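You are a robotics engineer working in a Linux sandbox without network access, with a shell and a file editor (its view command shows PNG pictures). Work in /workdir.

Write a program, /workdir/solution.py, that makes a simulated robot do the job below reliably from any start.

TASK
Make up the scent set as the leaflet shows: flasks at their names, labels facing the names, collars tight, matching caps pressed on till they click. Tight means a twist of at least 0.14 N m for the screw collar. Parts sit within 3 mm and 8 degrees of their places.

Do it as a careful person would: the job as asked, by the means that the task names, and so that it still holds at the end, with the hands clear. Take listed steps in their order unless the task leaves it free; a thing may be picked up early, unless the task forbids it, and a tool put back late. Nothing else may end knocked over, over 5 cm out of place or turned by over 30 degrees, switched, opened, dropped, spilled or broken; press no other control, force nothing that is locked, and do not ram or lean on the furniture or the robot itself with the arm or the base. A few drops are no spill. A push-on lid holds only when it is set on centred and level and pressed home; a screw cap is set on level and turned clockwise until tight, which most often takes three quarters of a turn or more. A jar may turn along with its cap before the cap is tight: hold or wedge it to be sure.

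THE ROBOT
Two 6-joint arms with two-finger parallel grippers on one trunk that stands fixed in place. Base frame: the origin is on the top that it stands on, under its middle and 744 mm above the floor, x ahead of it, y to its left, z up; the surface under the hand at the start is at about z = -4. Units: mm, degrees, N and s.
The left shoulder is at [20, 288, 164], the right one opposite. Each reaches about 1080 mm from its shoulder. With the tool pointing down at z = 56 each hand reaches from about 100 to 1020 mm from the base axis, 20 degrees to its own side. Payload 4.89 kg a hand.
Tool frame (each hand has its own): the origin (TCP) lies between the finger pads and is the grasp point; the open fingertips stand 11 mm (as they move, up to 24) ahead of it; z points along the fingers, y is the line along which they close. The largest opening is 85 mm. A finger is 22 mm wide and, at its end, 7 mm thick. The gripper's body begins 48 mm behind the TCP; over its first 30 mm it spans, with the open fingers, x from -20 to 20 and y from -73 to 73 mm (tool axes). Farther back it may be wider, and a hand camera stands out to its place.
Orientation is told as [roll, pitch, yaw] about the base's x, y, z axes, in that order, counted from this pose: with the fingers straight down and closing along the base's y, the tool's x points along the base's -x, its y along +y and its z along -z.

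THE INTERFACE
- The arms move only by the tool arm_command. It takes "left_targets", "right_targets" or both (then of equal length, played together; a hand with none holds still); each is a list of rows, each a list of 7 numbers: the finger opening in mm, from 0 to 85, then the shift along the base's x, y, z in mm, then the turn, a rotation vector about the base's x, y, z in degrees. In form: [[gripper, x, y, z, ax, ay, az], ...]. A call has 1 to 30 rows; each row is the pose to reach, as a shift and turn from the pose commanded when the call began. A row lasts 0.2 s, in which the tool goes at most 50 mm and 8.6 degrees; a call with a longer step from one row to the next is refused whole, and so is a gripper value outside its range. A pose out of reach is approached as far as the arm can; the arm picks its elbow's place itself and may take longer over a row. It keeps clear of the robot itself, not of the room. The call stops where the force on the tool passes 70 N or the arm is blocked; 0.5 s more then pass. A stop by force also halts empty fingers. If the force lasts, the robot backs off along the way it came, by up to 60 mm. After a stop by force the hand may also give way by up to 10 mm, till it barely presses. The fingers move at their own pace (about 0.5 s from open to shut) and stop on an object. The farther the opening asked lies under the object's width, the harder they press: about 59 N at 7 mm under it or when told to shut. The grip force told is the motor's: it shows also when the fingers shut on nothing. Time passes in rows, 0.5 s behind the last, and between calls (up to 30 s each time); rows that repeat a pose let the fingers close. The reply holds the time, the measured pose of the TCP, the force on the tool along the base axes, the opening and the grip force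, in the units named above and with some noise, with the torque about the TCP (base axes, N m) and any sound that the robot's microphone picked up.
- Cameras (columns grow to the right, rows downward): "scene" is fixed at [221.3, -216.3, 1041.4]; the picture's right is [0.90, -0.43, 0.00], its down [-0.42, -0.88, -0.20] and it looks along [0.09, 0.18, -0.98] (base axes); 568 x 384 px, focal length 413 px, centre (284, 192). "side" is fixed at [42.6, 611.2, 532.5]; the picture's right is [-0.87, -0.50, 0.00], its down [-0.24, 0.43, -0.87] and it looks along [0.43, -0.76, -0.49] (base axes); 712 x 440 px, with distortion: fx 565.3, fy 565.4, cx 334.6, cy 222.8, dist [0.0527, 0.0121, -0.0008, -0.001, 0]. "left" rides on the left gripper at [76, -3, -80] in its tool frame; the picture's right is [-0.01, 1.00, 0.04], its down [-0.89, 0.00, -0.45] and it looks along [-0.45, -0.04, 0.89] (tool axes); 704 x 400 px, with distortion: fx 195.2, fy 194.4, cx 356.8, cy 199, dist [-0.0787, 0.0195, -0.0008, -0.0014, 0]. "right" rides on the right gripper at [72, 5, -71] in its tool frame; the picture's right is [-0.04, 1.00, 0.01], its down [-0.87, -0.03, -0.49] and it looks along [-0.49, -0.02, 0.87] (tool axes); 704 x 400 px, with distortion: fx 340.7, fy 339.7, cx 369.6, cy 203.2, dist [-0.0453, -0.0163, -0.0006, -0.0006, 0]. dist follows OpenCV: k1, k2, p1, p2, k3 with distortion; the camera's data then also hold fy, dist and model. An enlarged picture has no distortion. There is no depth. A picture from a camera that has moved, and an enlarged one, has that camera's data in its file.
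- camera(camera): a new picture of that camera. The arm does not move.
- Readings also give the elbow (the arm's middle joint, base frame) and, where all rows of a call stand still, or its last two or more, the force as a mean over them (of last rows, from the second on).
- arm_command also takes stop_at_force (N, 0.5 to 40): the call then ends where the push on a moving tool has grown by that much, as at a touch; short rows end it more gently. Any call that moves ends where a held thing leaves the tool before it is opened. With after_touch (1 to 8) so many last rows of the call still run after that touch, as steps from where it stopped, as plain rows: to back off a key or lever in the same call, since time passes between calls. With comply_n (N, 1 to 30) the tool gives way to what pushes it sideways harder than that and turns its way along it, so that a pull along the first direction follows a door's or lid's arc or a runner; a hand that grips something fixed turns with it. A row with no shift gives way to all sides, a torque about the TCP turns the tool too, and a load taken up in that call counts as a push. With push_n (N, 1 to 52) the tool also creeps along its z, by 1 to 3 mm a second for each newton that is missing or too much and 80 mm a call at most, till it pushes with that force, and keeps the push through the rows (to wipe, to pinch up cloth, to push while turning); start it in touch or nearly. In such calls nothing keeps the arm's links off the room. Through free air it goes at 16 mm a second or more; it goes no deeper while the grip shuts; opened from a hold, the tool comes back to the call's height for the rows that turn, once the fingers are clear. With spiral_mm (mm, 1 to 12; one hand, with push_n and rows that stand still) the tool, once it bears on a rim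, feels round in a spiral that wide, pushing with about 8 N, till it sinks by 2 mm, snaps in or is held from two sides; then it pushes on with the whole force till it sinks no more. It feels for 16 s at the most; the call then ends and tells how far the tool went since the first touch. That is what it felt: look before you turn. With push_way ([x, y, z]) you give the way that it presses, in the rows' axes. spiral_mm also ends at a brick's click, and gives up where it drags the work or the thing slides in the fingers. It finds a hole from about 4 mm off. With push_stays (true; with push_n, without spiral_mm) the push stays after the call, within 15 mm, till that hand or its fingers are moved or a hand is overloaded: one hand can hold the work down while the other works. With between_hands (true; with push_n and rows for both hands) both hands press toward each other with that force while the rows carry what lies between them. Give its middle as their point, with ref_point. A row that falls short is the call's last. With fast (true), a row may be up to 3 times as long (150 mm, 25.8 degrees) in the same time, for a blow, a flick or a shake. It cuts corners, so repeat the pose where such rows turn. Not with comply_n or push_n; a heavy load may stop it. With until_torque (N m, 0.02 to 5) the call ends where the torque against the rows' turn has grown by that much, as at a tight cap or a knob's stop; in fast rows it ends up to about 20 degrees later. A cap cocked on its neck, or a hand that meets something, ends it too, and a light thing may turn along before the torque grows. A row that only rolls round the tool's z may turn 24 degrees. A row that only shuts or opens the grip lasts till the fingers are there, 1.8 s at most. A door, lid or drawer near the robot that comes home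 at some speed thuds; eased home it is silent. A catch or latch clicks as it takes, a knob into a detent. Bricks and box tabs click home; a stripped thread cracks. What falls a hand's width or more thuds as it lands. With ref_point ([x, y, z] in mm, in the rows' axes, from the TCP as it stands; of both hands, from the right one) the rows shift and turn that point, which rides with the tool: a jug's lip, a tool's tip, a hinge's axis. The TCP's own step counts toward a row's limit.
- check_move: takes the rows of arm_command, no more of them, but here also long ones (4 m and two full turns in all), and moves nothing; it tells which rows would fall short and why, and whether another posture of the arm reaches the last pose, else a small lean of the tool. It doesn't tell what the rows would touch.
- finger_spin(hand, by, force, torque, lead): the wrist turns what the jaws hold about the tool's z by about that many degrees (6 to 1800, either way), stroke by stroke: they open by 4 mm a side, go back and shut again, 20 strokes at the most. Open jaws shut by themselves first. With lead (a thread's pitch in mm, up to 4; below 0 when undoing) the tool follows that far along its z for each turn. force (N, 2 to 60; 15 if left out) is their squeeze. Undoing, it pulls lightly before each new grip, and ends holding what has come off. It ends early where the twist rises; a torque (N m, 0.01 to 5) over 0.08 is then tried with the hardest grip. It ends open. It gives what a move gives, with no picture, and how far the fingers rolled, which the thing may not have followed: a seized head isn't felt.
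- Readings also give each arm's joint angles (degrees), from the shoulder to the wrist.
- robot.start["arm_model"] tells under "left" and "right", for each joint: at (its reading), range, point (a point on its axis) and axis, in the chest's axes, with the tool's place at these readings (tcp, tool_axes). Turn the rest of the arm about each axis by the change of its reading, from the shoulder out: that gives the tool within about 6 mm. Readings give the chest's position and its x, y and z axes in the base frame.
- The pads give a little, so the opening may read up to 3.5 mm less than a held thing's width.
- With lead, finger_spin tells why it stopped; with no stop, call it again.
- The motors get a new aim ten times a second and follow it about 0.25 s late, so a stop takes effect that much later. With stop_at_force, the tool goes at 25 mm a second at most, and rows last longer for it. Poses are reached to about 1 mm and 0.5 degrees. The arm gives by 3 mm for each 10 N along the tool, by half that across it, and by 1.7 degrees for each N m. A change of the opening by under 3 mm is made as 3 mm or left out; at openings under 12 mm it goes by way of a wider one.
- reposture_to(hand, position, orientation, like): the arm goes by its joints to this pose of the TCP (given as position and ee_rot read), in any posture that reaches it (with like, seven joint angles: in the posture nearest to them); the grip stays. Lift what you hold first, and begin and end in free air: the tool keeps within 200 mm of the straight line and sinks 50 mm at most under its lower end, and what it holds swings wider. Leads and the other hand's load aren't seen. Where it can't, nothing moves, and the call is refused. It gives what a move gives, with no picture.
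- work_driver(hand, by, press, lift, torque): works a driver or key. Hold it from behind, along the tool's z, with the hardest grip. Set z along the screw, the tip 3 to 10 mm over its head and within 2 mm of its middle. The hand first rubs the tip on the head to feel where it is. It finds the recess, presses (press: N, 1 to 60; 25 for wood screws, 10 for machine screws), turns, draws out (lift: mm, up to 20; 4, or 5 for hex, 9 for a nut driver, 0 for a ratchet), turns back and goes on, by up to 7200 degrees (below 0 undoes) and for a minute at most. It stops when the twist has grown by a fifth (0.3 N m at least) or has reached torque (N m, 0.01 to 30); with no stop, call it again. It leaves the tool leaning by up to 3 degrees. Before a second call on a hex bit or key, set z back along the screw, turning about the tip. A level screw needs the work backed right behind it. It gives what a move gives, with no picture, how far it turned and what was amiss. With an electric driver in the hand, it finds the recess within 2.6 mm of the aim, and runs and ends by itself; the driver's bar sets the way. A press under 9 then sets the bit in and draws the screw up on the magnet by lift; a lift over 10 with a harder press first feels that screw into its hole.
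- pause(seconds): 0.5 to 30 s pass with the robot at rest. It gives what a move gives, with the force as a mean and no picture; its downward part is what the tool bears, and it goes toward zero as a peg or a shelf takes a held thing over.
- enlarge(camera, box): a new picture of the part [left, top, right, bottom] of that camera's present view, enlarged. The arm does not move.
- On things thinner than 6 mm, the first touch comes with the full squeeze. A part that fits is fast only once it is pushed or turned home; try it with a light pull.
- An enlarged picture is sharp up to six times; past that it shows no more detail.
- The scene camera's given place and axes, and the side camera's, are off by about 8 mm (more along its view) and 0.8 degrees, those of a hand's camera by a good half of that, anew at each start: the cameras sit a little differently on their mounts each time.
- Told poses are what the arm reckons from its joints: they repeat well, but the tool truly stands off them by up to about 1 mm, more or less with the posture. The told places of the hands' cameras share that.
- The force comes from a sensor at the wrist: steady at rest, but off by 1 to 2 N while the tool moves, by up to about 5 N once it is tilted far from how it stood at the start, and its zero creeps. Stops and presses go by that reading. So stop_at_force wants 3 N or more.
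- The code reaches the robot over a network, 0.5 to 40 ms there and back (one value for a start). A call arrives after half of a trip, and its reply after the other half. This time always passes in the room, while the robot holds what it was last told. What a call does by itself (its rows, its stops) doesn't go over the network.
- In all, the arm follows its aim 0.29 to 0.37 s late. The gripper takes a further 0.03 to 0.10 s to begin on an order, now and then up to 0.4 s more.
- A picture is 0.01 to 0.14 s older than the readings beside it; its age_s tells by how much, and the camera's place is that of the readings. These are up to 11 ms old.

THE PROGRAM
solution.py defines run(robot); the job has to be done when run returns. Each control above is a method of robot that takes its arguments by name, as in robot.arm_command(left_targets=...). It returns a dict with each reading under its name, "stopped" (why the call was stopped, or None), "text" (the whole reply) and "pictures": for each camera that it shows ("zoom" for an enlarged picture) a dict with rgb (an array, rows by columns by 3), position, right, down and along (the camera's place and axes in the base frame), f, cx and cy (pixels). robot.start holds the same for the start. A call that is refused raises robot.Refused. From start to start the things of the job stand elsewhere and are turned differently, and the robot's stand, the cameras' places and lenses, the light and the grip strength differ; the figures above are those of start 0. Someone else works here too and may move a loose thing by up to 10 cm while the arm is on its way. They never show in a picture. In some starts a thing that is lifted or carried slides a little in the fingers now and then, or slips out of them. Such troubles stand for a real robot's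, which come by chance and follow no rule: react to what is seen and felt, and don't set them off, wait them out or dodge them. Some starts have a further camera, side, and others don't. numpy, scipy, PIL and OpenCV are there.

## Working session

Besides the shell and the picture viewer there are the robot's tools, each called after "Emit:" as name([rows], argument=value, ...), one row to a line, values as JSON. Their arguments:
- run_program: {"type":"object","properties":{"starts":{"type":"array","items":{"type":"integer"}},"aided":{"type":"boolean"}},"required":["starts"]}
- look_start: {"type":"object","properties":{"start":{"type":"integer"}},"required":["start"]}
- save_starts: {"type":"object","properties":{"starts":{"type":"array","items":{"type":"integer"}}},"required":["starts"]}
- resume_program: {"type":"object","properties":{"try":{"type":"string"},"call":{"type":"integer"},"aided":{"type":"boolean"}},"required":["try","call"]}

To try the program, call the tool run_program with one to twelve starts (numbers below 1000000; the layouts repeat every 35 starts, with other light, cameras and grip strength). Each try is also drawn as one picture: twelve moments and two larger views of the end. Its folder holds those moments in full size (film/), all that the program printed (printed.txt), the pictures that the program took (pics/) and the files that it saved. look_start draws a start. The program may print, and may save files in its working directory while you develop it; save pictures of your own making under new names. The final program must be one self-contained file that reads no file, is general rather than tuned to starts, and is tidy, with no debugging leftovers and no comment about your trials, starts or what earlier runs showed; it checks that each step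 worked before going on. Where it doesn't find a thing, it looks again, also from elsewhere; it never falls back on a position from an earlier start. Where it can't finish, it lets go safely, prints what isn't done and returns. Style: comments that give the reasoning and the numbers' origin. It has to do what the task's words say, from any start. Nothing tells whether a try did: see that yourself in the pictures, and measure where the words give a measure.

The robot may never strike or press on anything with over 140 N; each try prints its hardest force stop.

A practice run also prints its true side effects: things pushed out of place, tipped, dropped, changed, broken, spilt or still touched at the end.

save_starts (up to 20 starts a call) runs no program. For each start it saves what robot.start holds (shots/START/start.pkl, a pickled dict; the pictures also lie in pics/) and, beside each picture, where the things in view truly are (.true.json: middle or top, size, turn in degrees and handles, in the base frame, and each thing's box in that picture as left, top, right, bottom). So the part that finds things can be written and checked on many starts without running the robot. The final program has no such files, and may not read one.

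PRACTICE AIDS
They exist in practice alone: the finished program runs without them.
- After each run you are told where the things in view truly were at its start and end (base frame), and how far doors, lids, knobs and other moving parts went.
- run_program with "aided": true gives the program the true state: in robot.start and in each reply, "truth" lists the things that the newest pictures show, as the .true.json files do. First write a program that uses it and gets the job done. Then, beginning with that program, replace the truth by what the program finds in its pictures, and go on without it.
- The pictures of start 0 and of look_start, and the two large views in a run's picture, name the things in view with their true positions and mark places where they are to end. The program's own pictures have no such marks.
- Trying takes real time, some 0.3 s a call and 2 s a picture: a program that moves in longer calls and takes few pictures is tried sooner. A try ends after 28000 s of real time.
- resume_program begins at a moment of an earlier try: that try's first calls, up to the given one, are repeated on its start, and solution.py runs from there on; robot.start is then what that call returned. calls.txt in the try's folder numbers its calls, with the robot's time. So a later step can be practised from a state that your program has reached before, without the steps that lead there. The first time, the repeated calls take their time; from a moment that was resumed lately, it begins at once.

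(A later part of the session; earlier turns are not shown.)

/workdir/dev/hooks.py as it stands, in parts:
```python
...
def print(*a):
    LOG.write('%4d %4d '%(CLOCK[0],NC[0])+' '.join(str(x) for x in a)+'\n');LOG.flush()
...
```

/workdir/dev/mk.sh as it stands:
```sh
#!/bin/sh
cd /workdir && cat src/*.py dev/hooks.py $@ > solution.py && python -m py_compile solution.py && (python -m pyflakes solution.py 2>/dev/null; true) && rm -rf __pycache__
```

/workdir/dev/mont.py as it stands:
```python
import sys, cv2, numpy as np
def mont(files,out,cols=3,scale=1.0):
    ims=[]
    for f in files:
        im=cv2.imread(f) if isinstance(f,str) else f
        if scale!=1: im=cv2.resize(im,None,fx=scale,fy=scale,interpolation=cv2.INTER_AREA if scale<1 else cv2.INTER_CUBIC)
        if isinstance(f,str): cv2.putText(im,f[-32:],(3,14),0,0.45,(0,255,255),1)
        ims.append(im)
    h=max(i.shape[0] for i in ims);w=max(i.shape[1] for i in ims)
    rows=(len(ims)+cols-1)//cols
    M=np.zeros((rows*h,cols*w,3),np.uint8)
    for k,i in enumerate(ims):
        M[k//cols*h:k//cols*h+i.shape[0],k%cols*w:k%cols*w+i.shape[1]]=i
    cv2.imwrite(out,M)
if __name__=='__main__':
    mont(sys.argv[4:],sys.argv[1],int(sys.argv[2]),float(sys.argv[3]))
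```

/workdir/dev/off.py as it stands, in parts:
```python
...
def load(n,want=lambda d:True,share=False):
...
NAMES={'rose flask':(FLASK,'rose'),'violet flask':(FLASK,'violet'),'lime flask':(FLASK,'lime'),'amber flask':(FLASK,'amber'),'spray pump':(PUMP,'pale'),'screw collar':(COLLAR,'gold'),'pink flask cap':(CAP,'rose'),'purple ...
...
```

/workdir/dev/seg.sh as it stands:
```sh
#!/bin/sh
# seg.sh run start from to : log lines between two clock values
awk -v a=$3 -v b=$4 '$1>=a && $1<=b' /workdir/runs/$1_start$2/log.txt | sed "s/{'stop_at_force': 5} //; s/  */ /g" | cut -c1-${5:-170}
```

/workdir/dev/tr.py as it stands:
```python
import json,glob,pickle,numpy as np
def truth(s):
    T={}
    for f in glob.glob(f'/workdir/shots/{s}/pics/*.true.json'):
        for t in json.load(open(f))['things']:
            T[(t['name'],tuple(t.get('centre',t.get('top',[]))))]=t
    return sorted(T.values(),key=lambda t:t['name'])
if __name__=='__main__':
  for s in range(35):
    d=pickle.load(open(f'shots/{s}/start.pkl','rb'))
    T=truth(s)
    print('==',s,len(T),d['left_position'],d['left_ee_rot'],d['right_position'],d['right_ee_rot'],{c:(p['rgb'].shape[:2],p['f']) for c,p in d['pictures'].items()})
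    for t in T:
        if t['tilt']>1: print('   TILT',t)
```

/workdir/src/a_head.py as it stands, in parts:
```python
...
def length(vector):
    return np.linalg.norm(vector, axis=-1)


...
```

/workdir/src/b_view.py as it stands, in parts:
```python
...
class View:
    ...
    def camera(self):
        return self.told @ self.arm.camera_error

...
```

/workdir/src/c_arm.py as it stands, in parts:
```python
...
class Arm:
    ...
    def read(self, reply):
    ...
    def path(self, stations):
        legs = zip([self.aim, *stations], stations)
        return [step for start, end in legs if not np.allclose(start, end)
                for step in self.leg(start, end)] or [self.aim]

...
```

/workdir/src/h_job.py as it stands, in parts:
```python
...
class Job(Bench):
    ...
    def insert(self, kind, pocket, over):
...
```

View /workdir/dev/m1.png

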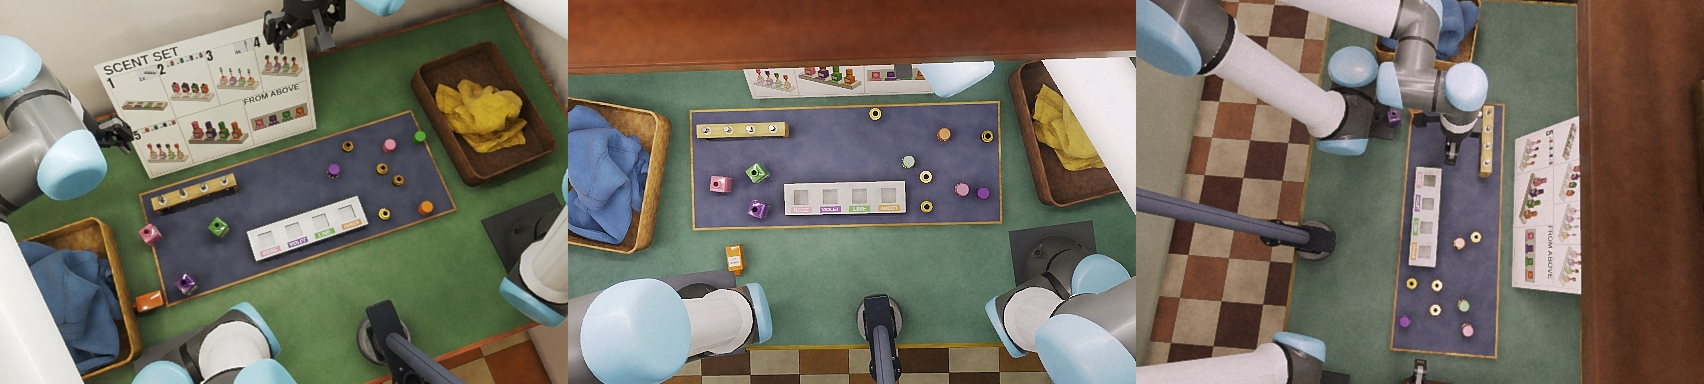

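```bash
cd /workdir && python - <<'E'
exec(open('/workdir/dev/off.py').read())
for s in range(35):
    o=[]
    for t in truth(s):
        if t['name'] in NAMES:
            c=np.array(t['centre']);r=min(length(c[:2]-[60,420]),length(c[:2]-[60,-420]))
            if r<190 or t['tilt']>5:o.append('%s %s r%d y%d t%d'%(t['name'],c.astype(int),r,t['yaw'],t['tilt']))
    if o:print(s,o)
for s in (2,28,31): print([(t['name'],t['centre'],t['size'],t['yaw']) for t in truth(s) if 'basket' in t['name'] or t['name'].endswith('flask')])
st=pickle.load(open('shots/0/start.pkl','rb'));print(st['arm_model']['left'])
E
cat dev/x.py; tail -30 runs/015_start2/log.txt | cut -c1-330
```

```text
1 ['amber flask [197 353  27] r152 y82 t0']
2 ['amber flask [248 449  12] r190 y177 t90']
5 ['screw collar [ 244 -394   15] r185 y-92 t0', 'screw collar [ 241 -456   15] r184 y-92 t0']
6 ['screw collar [ 195 -308   18] r175 y174 t0']
7 ['rose flask [246 395  42] r187 y-97 t0']
9 ['green flask cap [ 177 -352   17] r135 y-179 t0']
11 ['amber flask [220 439  40] r161 y-91 t0']
12 ['amber flask [156 293  26] r159 y61 t0']
14 ['green flask cap [ 339 -459   12] r281 y13 t90', 'orange flask cap [ 217 -334   24] r179 y-110 t0']
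16 ['amber flask [215 391  44] r157 y50 t0']
18 ['screw collar [ 214 -440   12] r155 y53 t0']
22 ['amber flask [173 320  24] r150 y110 t0', 'green flask cap [ 400 -391    4] r341 y2 t90']
23 ['purple flask cap [ 238 -408   20] r178 y-162 t0']
26 ['screw collar [ 176 -384    6] r121 y102 t0']
27 ['amber flask [187 384  35] r132 y-126 t0']
28 ['amber flask [180 310  15] r162 y90 t90']
29 ['screw collar [ 200 -440   14] r141 y-119 t0']
30 ['amber flask [191 313  29] r169 y-29 t0']
31 ['amber flask [214 407  38] r154 y22 t0', 'rose flask [264 503  10] r220 y-173 t90', 'violet flask [157 379  27] r105 y-69 t0']
[('amber flask', [248.0, 449.0, 12.0], [32.0, 32.0, 66.0], 177.0), ('lime flask', [344.0, 252.0, 40.0], [32.0, 32.0, 66.0], -57.0), ('rose flask', [383.0, 398.0, 40.0], [32.0, 32.0, 66.0], 17.0), ('violet flask', [252.0, 354.0, 40.0], [32.0, 32.0, 66.0], -66.0)]
[('amber flask', [180.0, 310.0, 15.0], [33.0, 33.0, 68.0], 90.0), ('lime flask', [370.0, 227.0, 44.0], [33.0, 33.0, 68.0], -61.0), ('rose flask', [357.0, 313.0, 44.0], [33.0, 33.0, 68.0], 165.0), ('violet flask', [290.0, 236.0, 44.0], [33.0, 33.0, 68.0], -116.0)]
[('amber flask', [214.0, 407.0, 38.0], [33.0, 33.0, 67.0], 22.0), ('lime flask', [334.0, 310.0, 38.0], [33.0, 33.0, 67.0], -50.0), ('rose flask', [264.0, 503.0, 10.0], [33.0, 33.0, 67.0], -173.0), ('violet flask', [157.0, 379.0, 27.0], [33.0, 33.0, 67.0], -69.0)]
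{'at': [16.87, 7.55, 0.0, 84.88, 92.45, 89.99, 16.88], 'range': [[-170.0, 170.0], [-95.0, 112.0], [0.0, 0.0], [2.0, 164.0], [-66.0, 273.0], [-170.0, 170.0], [-175.0, 175.0]], 'point': [[60.0, 420.0, 0.0], [19.9, 287.9, 0.0], [19.9, 287.9, 0.0], [111.4, 397.1, 421.4], [486.2, 283.4, 404.8], [449.3, 161.9, 404.8], [545.0, 132.8, 304.8]], 'axis': [[0.0, 0.0, -1.0], [0.2902, 0.957, 0.0], [0.0, 0.0, 0.0], [0.2902, 0.957, 0.0], [-0.2902, -0.957, 0.0], [0.957, -0.2902, 0.0004], [-0.0003, 0.0004, 1.0]], 'slides': [False, False, False, False, False, False, False], 'tcp': [545.1, 132.8, 162.8], 'tool_axes': [[-1.0, -0.0001, -0.0003], [-0.0001, 1.0, -0.0004], [0.0003, -0.0004, -1.0]]}
def _run(robot):
    job=Job(robot)
    for arm in (job.left, job.right): job.park(arm)
    f=np.array([[-0.969, -0.009, 0.046, 246.578], [0.046, -0.009, 0.969, 416.816], [-0.008, 0.97, 0.009, 11.758], [0.0, 0.0, 0.0, 1.0]])
    def chk(arm,*st):
        rows = arm.rows(arm.path(st))
        picks = np.unique(np.linspace(0, len(rows) - 1, ROWS).round().astype(int))
        r=robot.check_move(**{f"{arm.side}_targets": [rows[i] for i in picks]})
        return len(picks),str(r.get(f"{arm.side} hand would fall short"))[:230]
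    for arm in (job.left,job.right):
        for t in grasps(FLASK,f):
            if abs(arm.wrist_angle(t))<(165 if arm is job.left else 90):
                print(arm.side,'slant %.0f wrist %.0f'%(slant_of(t,f),arm.wrist_angle(t)),*chk(arm,*arm.route(t,160)))
    for p in ([100,200,100],[150,300,100],[30,200,100]):
        t=pose(p,TOOL_DOWN);t=pose(p,job.right.middle_axes(t));print(p,*chk(job.right,*job.right.route(t,160)))
   3    3 left slant 89 wrist 32 16 row 12, 13, 14, 15, 16 (row 12: the arm would meet the robot's body; short by 23.0 mm and 6.0 degrees; no clear posture reaches the last pose from here; it does with the tool turned by [-10.0, 11.0, 0.0] degrees about the base axe
   3    4 left slant 74 wrist 20 18 row 14, 16, 17, 18 (row 14: the arm would meet the robot's body; short by 9.0 mm and 2.0 degrees; no clear posture reaches the last pose from here; it does with the tool turned by [-10.0, 11.0, -3.0] degrees about the base axes)
   3    5 left slant 104 wrist 51 18 row 16, 17, 18 (row 16: the arm would meet the robot's body; short by 10.0 mm and 0.0 degrees; another posture of the arm reaches the last pose)
   3    6 left slant 59 wrist 13 20 row 15, 16, 17, 18, 19, 20 (row 15: the arm would meet the robot's body; short by 5.0 mm and 1.0 degrees; no clear posture reaches the last pose from here; it does with the tool turned by [-15.0, 1.0, 0.0] degrees about the base a
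   3    7 left slant 119 wrist 69 20 row 18, 19, 20 (row 18: the arm would meet the robot's body; short by 30.0 mm and 0.0 degrees; another posture of the arm reaches the last pose)
   3    8 left slant 45 wrist 9 22 row 17, 18, 19, 20, 21, 22 (row 17: the arm would meet the robot's body; short by 19.0 mm and 5.0 degrees; another posture of the arm reaches the last pose)
   3    9 left slant 133 wrist 88 22 row 20, 21, 22 (row 20: the arm would meet the robot's body; short by 34.0 mm and 0.0 degrees; another posture of the arm reaches the last pose)
   3   10 left slant 32 wrist 6 24 row 18, 19, 20, 21, 22, 23, 24 (row 18: the arm would meet the robot's body; short by 11.0 mm and 3.0 degrees; another posture of the arm reaches the last pose)
   3   11 left slant 146 wrist 107 24 row 22, 23, 24 (row 22: the arm would meet the robot's body; short by 25.0 mm and 0.0 degrees; another posture of the arm reaches the last pose)
   3   12 left slant 89 wrist -148 17 row 13, 14, 15, 16, 17 (row 13: the arm would meet the robot's body; short by 22.0 mm and 6.0 degrees; no clear posture reaches the last pose from here; it does with the tool turned by [1.0, 15.0, 0.0] degrees about the base axes)
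   3   13 left slant 104 wrist -129 19 row 17, 18, 19 (row 17: the arm would meet the robot's body; short by 10.0 mm and 0.0 degrees; another posture of the arm reaches the last pose)
   3   14 left slant 74 wrist -160 19 row 15, 16, 17, 18, 19 (row 15: the arm would meet the robot's body; short by 18.0 mm and 5.0 degrees; no clear posture reaches the last pose from here; it does with the tool turned by [1.0, 14.0, -4.0] degrees about the base axes
   3   15 left slant 119 wrist -111 21 row 19, 20, 21 (row 19: the arm would meet the robot's body; short by 30.0 mm and 0.0 degrees; another posture of the arm reaches the last pose)
   3   16 left slant 133 wrist -92 23 row 21, 22, 23 (row 21: the arm would meet the robot's body; short by 34.0 mm and 0.0 degrees; another posture of the arm reaches the last pose)
   3   17 left slant 146 wrist -73 24 row 22, 23, 24 (row 22: the arm would meet the robot's body; short by 23.0 mm and 0.0 degrees; another posture of the arm reaches the last pose)
   3   18 right slant 89 wrist 18 24 row 20, 21, 22, 23, 24 (row 20: the arm would meet the robot's body; short by 9.0 mm and 1.0 degrees; no clear posture reaches the last pose from here; it does with the tool turned by [11.0, 10.0, 0.0] degrees about the base axes)
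   3   19 right slant 74 wrist 16 24 row 18, 19, 20, 21, 22, 23, 24 (row 18: the arm would meet the other arm; short by 40.0 mm and 4.0 degrees; no clear posture reaches the last pose from here; it does with the tool turned by [30.0, -1.0, 0.0] degrees about the base
   3   20 right slant 104 wrist 19 24 None
   3   21 right slant 59 wrist 13 24 row 16, 17, 18, 19, 20, 21, 22, 23, 24 (row 16: the arm would meet the other arm; short by 41.0 mm and 5.0 degrees; no clear posture reaches the last pose from here)
   3   22 right slant 119 wrist 18 24 None
   3   23 right slant 45 wrist 11 24 row 15, 16, 17, 18, 19, 20, 21, 22, 23, 24 (row 15: the arm would meet the other arm; short by 43.0 mm and 5.0 degrees; no clear posture reaches the last pose from here)
   3   24 right slant 133 wrist 17 24 None
   3   25 right slant 32 wrist 8 24 row 14, 15, 16, 17, 18, 19, 20, 21, 22, 23, 24 (row 14: the arm would meet the other arm; short by 30.0 mm and 4.0 degrees; no clear posture reaches the last pose from here)
   3   26 right slant 146 wrist 14 24 None
   3   27 [100, 200, 100] 18 row 15, 16, 17, 18 (row 15: the arm would meet the other arm; short by 17.0 mm and 2.0 degrees; no clear posture reaches the last pose from here)
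   3   28 [150, 300, 100] 19 row 15, 16, 17, 18, 19 (row 15: the arm would meet the other arm; short by 16.0 mm and 2.0 degrees; no clear posture reaches the last pose from here)
   3   29 [30, 200, 100] 19 row 16, 17, 18, 19 (row 16: the arm would meet the other arm; short by 26.0 mm and 3.0 degrees; no clear posture reaches the last pose from here)
```

```bash
cd /workdir && grep -n -m1 -B14 -A6 "82 N" runs/016_start2/log.txt | sed "s/{'stop_at_force': 5} //; s/  */ /g" | cut -c1-250; echo; dev/seg.sh 016 27 1260 1500 150 | grep -v identify | head -40
```

```text
82- 395 512 see_in_hand v116 0.94 d[ 3.1 -0.1 -0.3] r[-0.0 2.6 -0.0]
83- 395 512 is_down False gap 2.8
84- 396 514 see_in_hand v117 0.86 d[-3.5 -0.0 0.7] r[-0.1 -3.0 0.0]
85- 396 514 flask v117 0.79 d[1.1 0.9 0.0]
86- 406 517 > [285.0, 161.4, 112.9] F [0.3, -1.3, -0.3] w 11.5 {'stopped': 'touch'}
87- 406 518 see_in_hand v118 0.92 d[ 3.0 0.0 -0.7] r[ 0.0 2.6 -0.0]
88- 406 518 is_down False gap 3.1
89- 407 520 see_in_hand v119 0.88 d[-2.7 0.4 0.5] r[-0.2 -2.3 0.1]
90- 407 520 flask v119 0.79 d[1.1 0.9 0.0]
91- 417 523 > [284.5, 160.8, 112.7] F [0.4, -1.7, 0.0] w 11.5 {'stopped': 'touch'}
92- 417 524 see_in_hand v120 0.90 d[ 2.7 -0.1 -0.6] r[ 0.0 2.4 -0.0]
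93- 417 524 is_down False gap 3.0
94- 418 525 rose pump: the pump does not go in
95- 422 527 > [434.0, 253.1, 149.6] F [1.0, -0.5, 0.5] w 11.5 {'stopped': 'touch'}
96: 431 539 > {} [455.0, 213.9, 265.2] F [-0.5, -0.7, 0.4] w 85.0 {'stopped': 'stopped in row 13 (right hand): the force on the tool passed its limit at 82 N (the readin', 'stops so far': '1, the hardest at 82 N'}
97- 431 539 rose pump: the right arm stopped in row 13 (right hand): the force on the tool passed its limit at 82 N (the readings are from after the stop) (hand on the other arm); the commanded pose is now the measured one
98- 432 540 > {} [454.7, 212.9, 265.2] F [-0.4, -2.1, -0.8] w 85.0 {'stops so far': '1, the hardest at 82 N'}
99- 433 541 > {} [454.6, 212.9, 265.2] F [-0.2, -1.9, -0.8] w 85.0 {'stops so far': '1, the hardest at 82 N'}
100- 435 543 > {} [412.1, 222.3, 255.2] F [0.6, -0.4, -0.3] w 85.0 {'stops so far': '1, the hardest at 82 N'}
101- 439 549 > {} [466.3, 225.1, 253.4] F [-9.9, -26.5, -4.9] w 84.7 {'stops so far': '1, the hardest at 82 N'}
102- 439 551 identify pump pale [123, 125] [435.5 253.7 125.7] 0.20 [363.1 232.5 72.8] h112.0 t73.2

1262 810 see_fitted v240 0.84 d[ 0.0 0.0 -3.5]
1262 810 inspect [ 1.0 0.0 -1.2]
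1262 810 ===== collar 2 True real 1563
1264 813 match_tray 241 [278.1 119.7 27.0] h5.3 t0.0 0.75
1279 841 plan [393.9 68.4 32.9] y50 l0 cost 0.0 -> [269.5 213.5 160.3] y65 l0 True
1291 846 pick v253 0.98 d[-1.0 -0.7 0.0] s-2.2
1291 846 pick w 25.2 held [-0.8 -0.0 30.0]
1293 848 see_in_hand v254 0.89 d[-0.9 -0.0 -0.1] r[-0.0 -3.5 -0.0]
1293 848 flask v254 0.73 d[ 0.3 -0.0 0.0] r[0.0 0.0 1.4]
1298 851 > [269.8, 213.8, 117.9] F [1.0, 0.0, 0.6] w 25.2 {'stopped': 'touch'}
1298 852 see_in_hand v255 1.00 d[ 4.2 -0.1 -3.1] r[0.0 0.2 0.0]
1298 852 is_down False gap 7.8
1299 854 see_in_hand v256 0.96 d[-0.1 -0.4 -0.8] r[-0.0 -0.2 -0.0]
1299 854 flask v256 0.25 d[-0.4 -1.1 0.0] r[0.0 0.0 0.1]
1299 854 rose cap: the flask is no longer where it was
1306 857 > [395.6, 71.7, 33.8] F [0.8, -0.4, 0.8] w 25.2 {'stopped': 'touch'}
1315 871 plan [394.4 70.2 32.8] y95 l0 cost 6.0 -> [269.4 213.6 160.3] y65 l0 True
1325 876 pick v262 0.98 d[-1.2 -0.2 0.0] s-2.4
1325 876 pick w 24.9 held [-1.0 0.2 29.3]
1328 878 see_in_hand v263 0.92 d[-0.7 -0.1 -0.0] r[-0.0 -2.9 0.0]
1328 878 flask v263 0.22 d[ 3.8 -0.3 0.0]
1328 878 rose cap: the flask is no longer where it was
1336 881 > [394.7, 69.9, 30.0] F [0.8, 0.1, 0.9] w 24.9 {'stopped': 'touch'}
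1346 895 plan [394.8 68.2 33.1] y-40 l0 cost 8.7 -> [269.3 213.7 160.3] y65 l0 True
1360 900 pick v269 0.95 d[-1.1 0.3 -0.0] s-2.7
1360 900 pick w 24.9 held [-1.4 0.0 29.6]
1365 902 see_in_hand v270 0.37 d[ 0.1 0.2 -7.1] r[-0.0 0.6 0.0]
1365 902 rose cap: the cap can't be made out in the hand
1376 905 > [394.1, 69.1, 26.6] F [0.8, 0.0, 0.8] w 25.5 {'stopped': 'touch'}
1386 919 plan [394.9 68.7 32.9] y5 l0 cost 10.8 -> [269.3 213.7 160.3] y65 l0 True
1399 924 pick v276 0.95 d[-0.8 0.2 -0.0] s-2.6
1399 924 pick w 25.2 held [-0.7 -0.0 30.0]
1402 926 see_in_hand v277 0.86 d[ 1.7 -0.0 -0.9] r[-0.0 6.4 0.0]
1402 926 flask v277 0.20 d[ 2.1 -2.9 0.0] r[ 0.0 0.0 -0.4]
1402 926 rose cap: the flask is no longer where it was
1411 929 > [392.5, 68.6, 34.2] F [1.0, -0.2, 0.6] w 24.9 {'stopped': 'touch'}
1420 944 plan [396.7 60.3 33.7] y95 l44 cost 1.4 -> [402.1 -22.4 33.7] y-65 l44 False
1433 949 pick v283 0.99 d[-1.7 -0.3 1.6] s0.4
1433 949 pick w 25.2 held [13.0 0.2 29.1]
1448 953 > [402.4, -22.3, 33.5] F [-0.2, -0.2, 3.9] w 25.2 {'stopped': 'touch'}
```

```bash
cd /workdir && python - <<'E'
import glob,re
o=[]
for f in sorted(glob.glob('runs/01[346]_*/log.txt')):
    L=open(f).read().split('\n');k=None
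    for i,l in enumerate(L):
        m=re.search(r'identify (\w+)',l)
        if m:k=m[1]
        m=re.search(r'plan .*? l(\d+) cost (\S+)',l)
        if m and float(m[2])>7:
            nxt=next((x for x in L[i+1:] if 'pick w' in x or ': the' in x and '>' not in x),'')
            o.append((float(m[2]),k,m[1],f[5:16],'ok' if 'pick w' in nxt else nxt.split(': the')[-1][:14]))
for x in sorted(o):print(*x,end=' | ')
E
echo; for s in 0 1 2 5 7 10 17 22 27 28; do echo -n "$s: "; awk '/identify cap/{p=1} p&&/is_down True/{printf "%s ",$NF} p&&/push_n.: [235]/{printf "P%s ",$5}' runs/016_start$s/log.txt | cut -c1-150; echo; done
```

```text
7.3 cap 0 016_start2/ ok | 7.4 pump 0 016_start22 ok | 7.6 flask 44 013_start27 ok | 7.6 pump 0 016_start2/ ok | 8.1 collar 0 016_start10 ok | 8.5 collar 0 016_start22 ok | 8.7 cap 0 016_start27 ok | 8.8 flask 44 014_start27 ok | 9.1 flask 44 016_start27 ok | 9.2 collar 0 016_start22 ok | 9.7 collar 0 016_start22 ok | 9.9 cap 0 016_start0/ ok | 10.8 cap 0 016_start27 ok | 11.3 collar 0 016_start22 ok | 14.0 collar 0 014_start14 ok | 14.6 collar 30 016_start6/  hand met some | 15.8 pump 44 016_start27  hand met some | 23.6 pump 44 016_start27  hand met some | 23.6 pump 44 016_start27  hand met some | 23.7 pump 44 016_start27  hand met some | 24.3 flask 44 016_start31  hand met some | 25.7 pump 44 016_start27  hand met some | 25.8 pump 44 016_start27  hand met some | 25.9 pump 44 016_start27  hand met some | 26.9 pump 44 016_start27  hand met some | 28.1 pump 44 016_start27  hand met some | 
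0: 0.4 P20} 0.1 P20} 0.3 P20} P35} 1.4 P20} P35} 

1: 1.2 P20} 1.1 P20} 0.1 P20} 0.7 P20} P35} 

2: -0.2 P20} P35} P52} -0.6 P20} P35} P52} 0.6 P20} P35} P52} 

5: 0.7 P20} -0.1 P20} -0.2 P20} 0.5 P20} 

7: 1.8 P20} P35} 0.4 P20} P35} -0.0 P20} 

10: 1.7 P20} -0.1 P20} -0.1 P20} P35} 1.1 P20} 

17: 1.2 P20} P35} -0.0 P20} P35} 0.3 P20} P35} 1.8 P20} P35} 

22: 0.5 P20} 0.9 P20} 

27: 1.5 P20} P35} P52} P20} P35} P52} 0.6 P20} P35} P52} 

28: 1.7 P20} 0.1 P20} 0.1 P20} 
```

```bash
cd /workdir && for s in 27 2; do grep -E -A1 "push_n.: [235]" runs/016_start$s/log.txt | sed "s/{'stop_at_force': 5} //; s/  */ /g; s/'stops so far': '1, the hardest at 82 N'//" | cut -c1-160 | head -22; echo; done
```

```text
1702 1143 > {'push_n': 20} [276.2, 150.4, 113.6] F [-0.3, -8.5, 18.9] w 24.9 {}
1704 1144 > {'push_n': 35} [276.4, 151.2, 112.1] F [-2.2, -13.1, 34.8] w 24.9 {}
1706 1145 > {'push_n': 52} [276.6, 151.3, 111.7] F [-3.0, -16.5, 52.4] w 24.9 {}
1710 1147 violet cap: the cap has not clicked
--
1721 1155 > {'push_n': 20} [276.6, 151.2, 134.8] F [0.2, -2.0, 20.1] w 0.0 {}
1723 1156 > {'push_n': 35} [277.1, 151.2, 134.5] F [-1.6, -5.5, 36.2] w 0.0 {}
1725 1157 > {'push_n': 52} [277.3, 151.6, 134.4] F [-2.3, -11.1, 52.1] w 0.0 {}
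1728 1158 > {} [276.8, 152.3, 135.8] F [-0.1, 0.9, 3.6] w 11.1 {'heard': 'snap'}
--
1778 1213 > {'push_n': 20} [282.3, 89.9, 113.9] F [-0.4, -1.5, 19.3] w 25.2 {}
1780 1214 > {'push_n': 35} [282.8, 90.1, 108.9] F [-2.5, -1.3, 33.5] w 24.9 {}
1782 1215 > {'push_n': 52} [283.3, 91.4, 94.5] F [-2.9, -2.1, 41.3] w 24.3 {'heard': 'snap'}
1787 1220 see_fitted v359 0.98 d[0.0 0.0 0.1]

1347 1050 > {'push_n': 20} [286.5, 162.3, 118.1] F [-1.9, -2.8, 19.7] w 25.5 {}
1349 1051 > {'push_n': 35} [286.6, 162.8, 117.9] F [-4.1, -6.4, 35.1] w 25.5 {}
1351 1052 > {'push_n': 52} [286.5, 162.8, 116.5] F [-6.2, -10.3, 51.2] w 25.5 {'heard': 'snap', }
1353 1053 > {} [286.4, 162.6, 116.6] F [0.4, -0.1, -0.6] w 36.0 {}
--
1528 1158 > {'push_n': 20} [283.5, 98.7, 117.7] F [-0.6, -1.8, 19.2] w 25.2 {}
1530 1159 > {'push_n': 35} [284.0, 98.9, 117.7] F [-3.3, -5.6, 33.7] w 25.2 {}
1533 1160 > {'push_n': 52} [284.0, 98.5, 116.4] F [-3.5, -9.5, 50.2] w 25.2 {'heard': 'snap', }
1535 1161 > {} [283.9, 98.2, 116.5] F [0.6, -0.3, -0.1] w 36.0 {}
--
1582 1207 > {'push_n': 20} [282.0, 34.8, 118.2] F [-2.9, -4.1, 20.9] w 25.5 {}
1584 1208 > {'push_n': 35} [282.3, 34.5, 118.1] F [-4.2, -4.6, 35.2] w 25.5 {}
1587 1209 > {'push_n': 52} [281.9, 34.8, 117.3] F [-8.9, -11.3, 54.1] w 25.5 {'heard': 'snap', }
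1588 1210 > {} [281.8, 34.5, 117.3] F [-0.1, -0.3, 0.5] w 36.8 {}
```

```bash
cd /workdir && cat > dev/x.py <<'E'
def _run(robot):
    np.set_printoptions(precision=3)
    def tr():
        T=robot.camera(camera='scene')['truth'];T=T['things'] if isinstance(T,dict) else T
        print([(t['name'],t['centre'],t['yaw']) for t in T if 'marble' in t['name'] or t['name']=='screw collar' and t['centre'][2]>60])
    def show(r): print('    rot',r['right_ee_rot'],'T',r['right_ft_torque'],'F',r['right_force'],'w',r['right_gripper_width'])
    tr()
    for i in range(3):
        r=robot.finger_spin(hand='right',by=1400,force=20,lead=2.0);print(r['text'][:400]);show(r)
        if r['stopped']:break
    tr()
    for tq in (.2,.2,.3,.45,.6,.9):
        r=robot.arm_command(right_targets=[[38,0,0,0,0,0,20],[38,0,0,0,0,0,30]]);show(r)
        r=robot.arm_command(right_targets=[[0,0,0,0,0,0,0]]);show(r)
        r=robot.arm_command(right_targets=[[0,0,0,0,0,0,0]]*5,push_n=15);show(r)
        r=robot.arm_command(right_targets=[[0,0,0,0,0,0,-2.*i] for i in range(1,31)],push_n=15,until_torque=tq);show(r)
        r=robot.pause(seconds=1);show(r)
        r=robot.arm_command(right_targets=[[38,0,0,0,0,0,0]]);show(r)
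        tr()
def verdict(r):pass
E
dev/mk.sh dev/x.py
```

```text
(no output)
```

Emit:
resume_program(try="016_start6", call=462, aided=true)

```text
start 6: the program ran to its end; ended at 734 s after 46 calls; force stops 0; side effects: the hand isn't clear of sc rose; picture: runs/017_start6/film.png
truly, at the start (base frame, mm): rose flask middle [336.0, 287.0, 42.0], turned -21.0 degrees; spray pump middle [428.0, 264.0, 53.0], turned 21.0 degrees; violet flask middle [209.0, 248.0, 42.0], turned -80.0 degrees; spray pump middle [425.0, 214.0, 53.0], turned -101.0 degrees; lime flask middle [325.0, 167.0, 42.0], turned -59.0 degrees; spray pump middle [421.0, 165.0, 53.0], turned -79.0 degrees; amber flask middle [260.0, 325.0, 42.0], turned -69.0 degrees; spray pump middle [393.0, 107.0, 49.0], turned 154.0 degrees; screw collar middle [210.0, -211.0, 18.0], turned -94.0 degrees; pink flask cap middle [335.0, -292.0, 22.0], turned -152.0 degrees; screw collar middle [195.0, -308.0, 18.0], turned 174.0 degrees; purple flask cap middle [257.0, -322.0, 22.0], turned 97.0 degrees; screw collar middle [319.0, -150.0, 18.0], turned 132.0 degrees; green flask cap middle [448.0, -134.0, 22.0], turned -26.0 degrees; screw collar middle [359.0, -324.0, 18.0], turned -1.0 degrees; orange flask cap middle [369.0, -206.0, 22.0], turned -55.0 degrees
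truly, at the end (base frame, mm): rose flask middle [253.0, 78.0, 54.0], turned -145.0 degrees; spray pump middle [86.0, -37.0, 62.0], turned -132.0 degrees; violet flask middle [198.0, 39.0, 51.0], turned -145.0 degrees; spray pump middle [141.0, 1.0, 66.0], turned 103.0 degrees; lime flask middle [143.0, 1.0, 47.0], turned -145.0 degrees; spray pump middle [196.0, 38.0, 69.0], turned -145.0 degrees; amber flask middle [88.0, -38.0, 44.0], turned -145.0 degrees; spray pump middle [251.0, 78.0, 73.0], turned 73.0 degrees; screw collar middle [210.0, -210.0, 18.0], turned -94.0 degrees; pink flask cap middle [335.0, -292.0, 22.0], turned -152.0 degrees; screw collar middle [195.0, -308.0, 18.0], turned 174.0 degrees; purple flask cap middle [257.0, -322.0, 22.0], turned 97.0 degrees; screw collar middle [319.0, -149.0, 18.0], turned 132.0 degrees; screw collar middle [250.0, 78.0, 89.0], turned -15.0 degrees; orange flask cap middle [369.0, -206.0, 22.0], turned -55.0 degrees; marble stand middle [171.0, 23.0, 17.0], turned -145.0 degrees
```

```bash
cd /workdir && sed "s/  */ /g" runs/017_start6/log.txt | grep -v -E "^(left_|right_|clock|chest)" | cut -c1-260
```

```text
 0 1 [('screw collar', [257.0, 74.0, 93.0], 95.0)]
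 639 2 > {'hand': 'right', 'by': 1400, 'force': 20, 'lead': 2.0} [258.5, 74.2, 106.9] F [0.1, 0.4, 0.3] w 37.5 {'fingers rolled': 1050.0, 'strokes': 7}
 639 2 clock: 639.8
r
 639 2 rot [-0.3, 0.1, -96.3] T [-0.06, 0.02, -0.01] F [0.1, 0.4, 0.3] w 37.5
 680 3 > {'hand': 'right', 'by': 1400, 'force': 20, 'lead': 2.0} [257.3, 74.8, 106.1] F [-0.2, 0.1, 0.3] w 37.3 {'stopped': 'it turns too hard, or the strokes slip, at about 0.52 N m', 'fingers rolled': 76.0, 'strokes': 4}
 680 3 clock: 680.2

 680 3 rot [-0.3, 0.3, -173.3] T [-0.02, -0.06, 0.0] F [-0.2, 0.1, 0.3] w 37.3
 680 4 [('screw collar', [258.0, 75.0, 87.0], 44.0)]
 681 5 rot [-0.3, 0.3, -143.5] T [-0.09, 0.05, 0.01] F [0.5, 0.5, 0.1] w 37.3
 682 6 rot [-0.3, 0.4, -143.5] T [-0.09, 0.02, 0.0] F [0.2, 0.6, 0.8] w 25.1
 684 7 > {'push_n': 15} [257.4, 74.9, 106.1] F [-1.6, -2.4, 13.1] w 25.1 {}
 684 7 rot [-0.3, 0.3, -143.6] T [-0.18, 0.1, -0.04] F [-1.6, -2.4, 13.1] w 25.1
 685 8 > {'push_n': 15, 'until_torque': 0.2} [257.6, 74.7, 106.1] F [0.3, 0.4, 1.2] w 25.1 {'stopped': 'stopped in row 4 (right hand): the torque grew by the amount asked; the commanded pose is '}
 685 8 rot [-0.3, 0.4, -146.0] T [0.02, -0.01, 0.0] F [0.3, 0.4, 1.2] w 25.1
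 686 9 rot [-0.3, 0.4, -146.0] T [0.07, 0.0, 0.01] F [0.2, -0.2, 0.6] w 25.1
 687 10 rot [-0.3, 0.4, -146.0] T [0.02, 0.0, 0.01] F [0.1, -0.1, 0.2] w 38.3
 687 11 [('screw collar', [258.0, 75.0, 87.0], 41.0)]
 688 12 > {} [255.4, 75.8, 106.1] F [-0.3, 0.4, 0.2] w 38.3 {'right hand out of reach, approached as far as the arm can': 'row 1 (row 1: joint 6 at its end (1 is at the shoulder); short by 2.0 mm and 5.0 degrees)'}
 688 12 rot [0.4, 0.3, -130.6] T [-0.06, -0.06, 0.01] F [-0.3, 0.4, 0.2] w 38.3
 689 13 rot [0.1, 0.1, -130.6] T [-0.05, 0.01, -0.02] F [1.2, 0.1, 0.7] w 25.1
 691 14 > {'push_n': 15} [255.8, 75.6, 106.1] F [-1.4, -3.9, 15.5] w 25.1 {}
 691 14 rot [-0.2, 0.2, -130.6] T [-0.09, 0.31, -0.01] F [-1.4, -3.9, 15.5] w 25.1
 692 15 > {'push_n': 15, 'until_torque': 0.2} [256.2, 75.6, 106.0] F [1.2, 0.5, 1.3] w 25.1 {'stopped': 'stopped in row 3 (right hand): the torque grew by the amount asked; the commanded pose is '}
 692 15 rot [0.0, 0.5, -132.1] T [-0.03, -0.02, 0.02] F [1.2, 0.5, 1.3] w 25.1
 693 16 rot [0.0, 0.4, -132.0] T [-0.07, 0.01, 0.01] F [0.9, 0.5, 0.3] w 25.1
 695 17 rot [0.0, 0.4, -132.0] T [-0.05, 0.03, 0.0] F [0.3, 0.3, 0.5] w 38.9
 695 18 [('screw collar', [258.0, 76.0, 87.0], 42.0)]
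 695 19 > {} [255.0, 76.4, 106.0] F [-0.3, 0.1, 0.5] w 38.9 {'right hand out of reach, approached as far as the arm can': 'row 1 (row 1: joint 6 at its end (1 is at the shoulder); short by 1.0 mm and 18.0 degrees)'}
 695 19 rot [0.0, 0.4, -130.5] T [-0.02, -0.07, 0.0] F [-0.3, 0.1, 0.5] w 38.9
 696 20 rot [0.0, 0.4, -130.5] T [-0.03, -0.07, -0.01] F [0.1, -0.1, 1.0] w 25.7
 698 21 > {'push_n': 15} [255.1, 76.2, 105.9] F [0.4, -3.7, 13.0] w 25.7 {}
 698 21 rot [-0.1, 0.4, -130.6] T [-0.03, 0.04, -0.02] F [0.4, -3.7, 13.0] w 25.7
 699 22 > {'push_n': 15, 'until_torque': 0.3} [256.0, 76.4, 106.0] F [0.6, -0.2, 0.9] w 25.1 {'stopped': 'stopped in row 3 (right hand): the torque grew by the amount asked; the commanded pose is '}
 699 22 rot [-0.1, 0.4, -132.7] T [0.09, -0.02, 0.01] F [0.6, -0.2, 0.9] w 25.1
 701 23 rot [-0.1, 0.3, -132.6] T [0.01, 0.01, 0.01] F [0.2, 0.3, 0.2] w 25.1
 702 24 rot [-0.1, 0.3, -132.6] T [0.02, -0.02, 0.02] F [0.0, -0.1, -0.1] w 37.5
 702 25 [('screw collar', [259.0, 75.0, 87.0], 41.0)]
 703 26 > {} [255.0, 76.2, 105.9] F [-0.1, 0.4, 1.0] w 37.5 {'right hand out of reach, approached as far as the arm can': 'row 1 (row 1: joint 6 at its end (1 is at the shoulder); short by 1.0 mm and 18.0 degrees)'}
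 703 26 rot [-0.1, 0.3, -130.6] T [-0.06, -0.02, 0.0] F [-0.1, 0.4, 1.0] w 37.5
 704 27 rot [-0.1, 0.4, -130.6] T [-0.04, -0.08, -0.02] F [-0.1, 0.0, 1.9] w 25.7
 705 28 > {'push_n': 15} [255.4, 76.0, 105.9] F [-1.9, -3.1, 13.7] w 25.7 {}
 705 28 rot [-0.4, 0.3, -130.7] T [-0.06, 0.12, -0.02] F [-1.9, -3.1, 13.7] w 25.7
 708 29 > {'push_n': 15, 'until_torque': 0.45} [257.4, 76.3, 105.0] F [0.2, 0.1, 1.5] w 24.8 {'stopped': 'stopped in row 7 (right hand): the torque grew by the amount asked; the commanded pose is '}
 708 29 rot [0.3, 0.6, -140.0] T [0.04, 0.01, -0.01] F [0.2, 0.1, 1.5] w 24.8
 709 30 rot [0.3, 0.6, -139.9] T [0.01, 0.0, 0.0] F [-0.1, 0.2, 0.7] w 24.8
 711 31 rot [0.3, 0.6, -139.9] T [-0.04, 0.02, 0.0] F [0.2, 0.1, 0.0] w 38.3
 711 32 [('screw collar', [258.0, 76.0, 87.0], 37.0)]
 711 33 > {} [257.4, 76.2, 104.9] F [0.6, 0.0, 1.1] w 38.3 {'right hand out of reach, approached as far as the arm can': 'row 1 (row 1: joint 6 at its end (1 is at the shoulder); short by 1.0 mm and 11.0 degrees)'}
 711 33 rot [0.3, 0.6, -130.4] T [-0.02, 0.08, 0.01] F [0.6, 0.0, 1.1] w 38.3
 713 34 rot [0.3, 0.7, -130.4] T [0.02, 0.04, 0.01] F [0.6, -0.2, 1.3] w 25.7
 714 35 > {'push_n': 15} [257.4, 76.3, 105.0] F [1.1, -3.2, 13.3] w 25.7 {}
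 714 35 rot [0.4, 0.7, -130.4] T [-0.06, 0.09, 0.02] F [1.1, -3.2, 13.3] w 25.7
 717 36 > {'push_n': 15, 'until_torque': 0.6} [257.5, 76.7, 105.1] F [-0.1, 0.7, 1.7] w 25.7 {'stopped': 'stopped in row 6 (right hand): the torque grew by the amount asked; the commanded pose is '}
 717 36 rot [0.2, 0.7, -138.5] T [-0.02, -0.04, -0.01] F [-0.1, 0.7, 1.7] w 25.7
 718 37 rot [0.2, 0.7, -138.3] T [-0.03, -0.04, -0.01] F [-0.4, 0.5, 0.7] w 25.7
 719 38 rot [0.2, 0.7, -138.3] T [-0.02, -0.03, -0.01] F [-0.2, 0.2, 0.3] w 38.1
 719 39 [('screw collar', [257.0, 77.0, 87.0], 30.0)]
 720 40 > {} [256.1, 77.9, 104.9] F [0.4, -0.2, 0.3] w 38.1 {'right hand out of reach, approached as far as the arm can': 'row 1 (row 1: joint 6 at its end (1 is at the shoulder); short by 1.0 mm and 12.0 degrees)'}
 720 40 rot [0.2, 0.7, -130.4] T [0.02, 0.04, 0.0] F [0.4, -0.2, 0.3] w 38.1
 721 41 rot [0.3, 0.7, -130.4] T [0.02, 0.04, -0.01] F [1.4, -0.3, 0.7] w 25.7
 723 42 > {'push_n': 15} [256.7, 77.5, 104.8] F [0.0, -1.4, 14.9] w 25.7 {}
 723 42 rot [-0.1, 0.6, -130.4] T [-0.02, 0.33, -0.02] F [0.0, -1.4, 14.9] w 25.7
 731 43 > {'push_n': 15, 'until_torque': 0.9} [255.7, 77.9, 105.5] F [-0.4, 0.2, 2.5] w 25.7 {'stopped': 'stopped in row 26 (right hand): the torque grew by the amount asked; the commanded pose is'}
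 731 43 rot [-0.1, 0.8, -177.8] T [0.01, 0.03, 0.03] F [-0.4, 0.2, 2.5] w 25.7
 732 44 rot [-0.1, 0.8, -177.8] T [0.02, 0.02, 0.04] F [-0.9, 0.3, 2.9] w 25.7
 733 45 rot [-0.1, 0.8, -177.8] T [0.02, 0.08, 0.01] F [0.6, -0.1, 0.4] w 38.1
 733 46 [('screw collar', [250.0, 78.0, 89.0], -15.0)]
```

```bash
cd /workdir && ls runs/017_start6/pics | head -40 | tr '\n' ' '; python - <<'E'
import sys;sys.path.insert(0,'dev')
from mont import mont
import cv2,glob
F=sorted(glob.glob('runs/017_start6/pics/*scene.png'))
mont([cv2.resize(cv2.imread(f),None,fx=.6,fy=.6,interpolation=cv2.INTER_AREA) for f in F[-9:]],'dev/m1.png',5)
E
```

```text
509_scene.json 509_scene.png 514_scene.json 514_scene.png 521_scene.json 521_scene.png 528_scene.json 528_scene.png 535_scene.json 535_scene.png 542_scene.json 542_scene.png 549_scene.json 549_scene.png 556_scene.json 556_scene.png 
```

View /workdir/dev/m1.png

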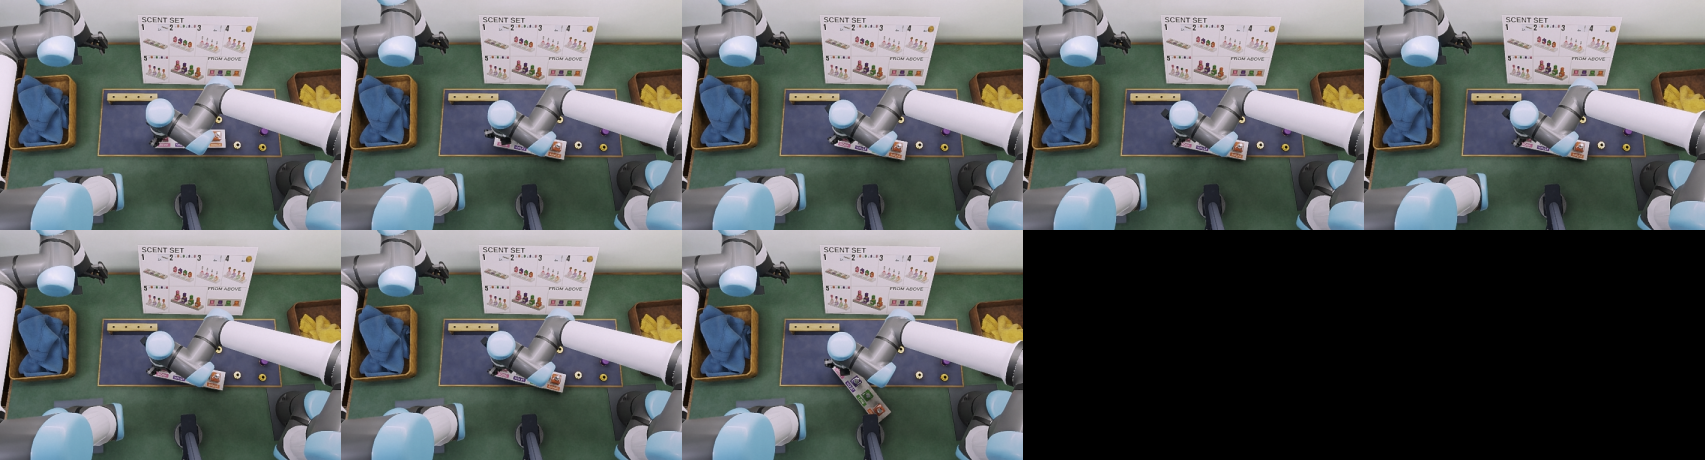

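```bash
cd /workdir && cat > dev/x.py <<'E'
def _run(robot):
    np.set_printoptions(precision=3)
    def tr():
        T=robot.camera(camera='scene')['truth']+robot.camera(camera='right')['truth']
        print({t['name']:(t['centre'],t['yaw']) for t in T if t['name'] in('amber flask','rose flask') or t['name']=='screw collar' and t['centre'][2]>60})
    def show(r): print('    rot',r['right_ee_rot'],'T',r['right_ft_torque'],'j6',r['right_joint angles'][-1])
    tr()
    for i in range(3):
        r=robot.finger_spin(hand='right',by=1400,force=3,lead=2.0,torque=0.06);show(r);tr()
        if r['stopped']:break
    for tq in (.3,.3,.3):
        r=robot.arm_command(right_targets=[[0,0,0,0,0,0,0]])
        r=robot.arm_command(right_targets=[[0,0,0,0,0,0,0]]*5,push_n=20);show(r)
        r=robot.arm_command(right_targets=[[0,0,0,0,0,0,-2.*i] for i in range(1,31)],push_n=20,until_torque=tq);show(r)
        r=robot.arm_command(right_targets=[[38,0,0,0,0,0,0]])
        tr()
def verdict(r):pass
E
dev/mk.sh dev/x.py
```

```text
(no output)
```

Emit:
resume_program(try="016_start6", call=462, aided=true)

```text
start 6: the program ran to its end; ended at 674 s after 26 calls; force stops 0; side effects: the hand isn't clear of sc rose; picture: runs/018_start6/film.png
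truly, at the start (base frame, mm): rose flask middle [336.0, 287.0, 42.0], turned -21.0 degrees; spray pump middle [428.0, 264.0, 53.0], turned 21.0 degrees; violet flask middle [209.0, 248.0, 42.0], turned -80.0 degrees; spray pump middle [425.0, 214.0, 53.0], turned -101.0 degrees; lime flask middle [325.0, 167.0, 42.0], turned -59.0 degrees; spray pump middle [421.0, 165.0, 53.0], turned -79.0 degrees; amber flask middle [260.0, 325.0, 42.0], turned -69.0 degrees; spray pump middle [393.0, 107.0, 49.0], turned 154.0 degrees; screw collar middle [210.0, -211.0, 18.0], turned -94.0 degrees; pink flask cap middle [335.0, -292.0, 22.0], turned -152.0 degrees; screw collar middle [195.0, -308.0, 18.0], turned 174.0 degrees; purple flask cap middle [257.0, -322.0, 22.0], turned 97.0 degrees; screw collar middle [319.0, -150.0, 18.0], turned 132.0 degrees; green flask cap middle [448.0, -134.0, 22.0], turned -26.0 degrees; screw collar middle [359.0, -324.0, 18.0], turned -1.0 degrees; orange flask cap middle [369.0, -206.0, 22.0], turned -55.0 degrees
truly, at the end (base frame, mm): rose flask middle [259.0, 75.0, 52.0], turned -94.0 degrees; spray pump middle [245.0, -127.0, 70.0], turned -81.0 degrees; violet flask middle [254.0, 7.0, 52.0], turned -94.0 degrees; spray pump middle [255.0, 7.0, 70.0], turned -94.0 degrees; amber flask middle [245.0, -127.0, 52.0], turned -94.0 degrees; spray pump middle [259.0, 75.0, 70.0], turned 126.0 degrees; screw collar middle [210.0, -211.0, 18.0], turned -94.0 degrees; pink flask cap middle [335.0, -292.0, 22.0], turned -152.0 degrees; screw collar middle [195.0, -308.0, 18.0], turned 174.0 degrees; purple flask cap middle [257.0, -322.0, 22.0], turned 97.0 degrees; screw collar middle [319.0, -149.0, 18.0], turned 132.0 degrees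; green flask cap middle [448.0, -134.0, 22.0], turned -26.0 degrees; screw collar middle [259.0, 75.0, 87.0], turned 55.0 degrees; orange flask cap middle [369.0, -206.0, 22.0], turned -55.0 degrees; marble stand middle [248.0, -26.0, 20.0], turned -94.0 degrees; scent board middle [323.0, -31.0, 32.0], turned -94.0 degrees
```

```bash
cd /workdir && sed "s/  */ /g" runs/018_start6/log.txt | cut -c1-260
```

```text
 0 2 {'rose flask': ([257.0, 74.0, 52.0], -94.0), 'amber flask': ([245.0, -127.0, 52.0], -94.0), 'screw collar': ([257.0, 74.0, 93.0], 95.0)}
 636 3 > {'hand': 'right', 'by': 1400, 'force': 3, 'lead': 2.0, 'torque': 0.06} [258.9, 74.1, 106.1] F [0.5, 0.3, 0.5] w 37.5 {'fingers rolled': 1050.0, 'strokes': 7}
 636 3 rot [-0.7, 0.3, -96.3] T [-0.05, 0.07, 0.0] j6 149.5
 636 5 {'rose flask': ([258.0, 74.0, 52.0], -95.0), 'amber flask': ([245.0, -127.0, 52.0], -94.0), 'screw collar': ([258.0, 74.0, 87.0], 124.0)}
 659 6 > {'hand': 'right', 'by': 1400, 'force': 3, 'lead': 2.0, 'torque': 0.06} [258.4, 74.5, 105.9] F [0.0, 0.6, 0.3] w 37.3 {'stopped': 'the twist at the wrist rose to the torque asked for', 'fingers rolled': 39.0, 'strokes': 2}
 659 6 rot [0.3, -0.3, 83.4] T [-0.09, 0.01, 0.01] j6 -30.0
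 659 8 {'rose flask': ([258.0, 75.0, 52.0], -92.0), 'amber flask': ([245.0, -127.0, 52.0], -94.0), 'screw collar': ([258.0, 75.0, 87.0], 63.0)}
 662 10 > {'push_n': 20} [258.7, 74.9, 106.2] F [-2.3, -3.9, 19.9] w 25.7 {}
 662 10 rot [0.3, -0.2, 83.3] T [-0.17, 0.16, -0.04] j6 -29.9
 663 11 > {'push_n': 20, 'until_torque': 0.3} [258.7, 74.8, 106.3] F [0.0, 0.1, 2.1] w 25.7 {'stopped': 'stopped in row 4 (right hand): the torque grew by the amount asked; the commanded pose is '}
 663 11 rot [0.3, -0.3, 79.0] T [0.06, -0.07, 0.0] j6 -25.7
 664 14 {'rose flask': ([259.0, 75.0, 52.0], -94.0), 'amber flask': ([245.0, -127.0, 52.0], -94.0), 'screw collar': ([259.0, 75.0, 87.0], 59.0)}
 667 16 > {'push_n': 20} [258.9, 75.1, 106.3] F [-2.2, -3.7, 19.9] w 25.7 {}
 667 16 rot [0.3, -0.3, 79.7] T [-0.14, 0.13, 0.05] j6 -26.3
 668 17 > {'push_n': 20, 'until_torque': 0.3} [258.8, 75.0, 106.4] F [0.1, 0.4, 1.8] w 25.7 {'stopped': 'stopped in row 3 (right hand): the torque grew by the amount asked; the commanded pose is '}
 668 17 rot [0.2, -0.3, 77.9] T [0.0, -0.06, -0.01] j6 -24.5
 669 20 {'rose flask': ([259.0, 75.0, 52.0], -94.0), 'amber flask': ([245.0, -127.0, 52.0], -94.0), 'screw collar': ([259.0, 75.0, 87.0], 57.0)}
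 672 22 > {'push_n': 20} [259.1, 75.3, 106.5] F [-2.0, -4.4, 20.1] w 25.7 {}
 672 22 rot [0.3, -0.2, 78.0] T [-0.21, 0.23, 0.07] j6 -24.6
 673 23 > {'push_n': 20, 'until_torque': 0.3} [258.8, 75.2, 106.6] F [0.6, 0.4, 1.8] w 25.7 {'stopped': 'stopped in row 3 (right hand): the torque grew by the amount asked; the commanded pose is '}
 673 23 rot [0.2, -0.2, 76.1] T [-0.01, 0.0, -0.02] j6 -22.7
 674 26 {'rose flask': ([259.0, 75.0, 52.0], -94.0), 'amber flask': ([245.0, -127.0, 52.0], -94.0), 'screw collar': ([259.0, 75.0, 87.0], 55.0)}
```

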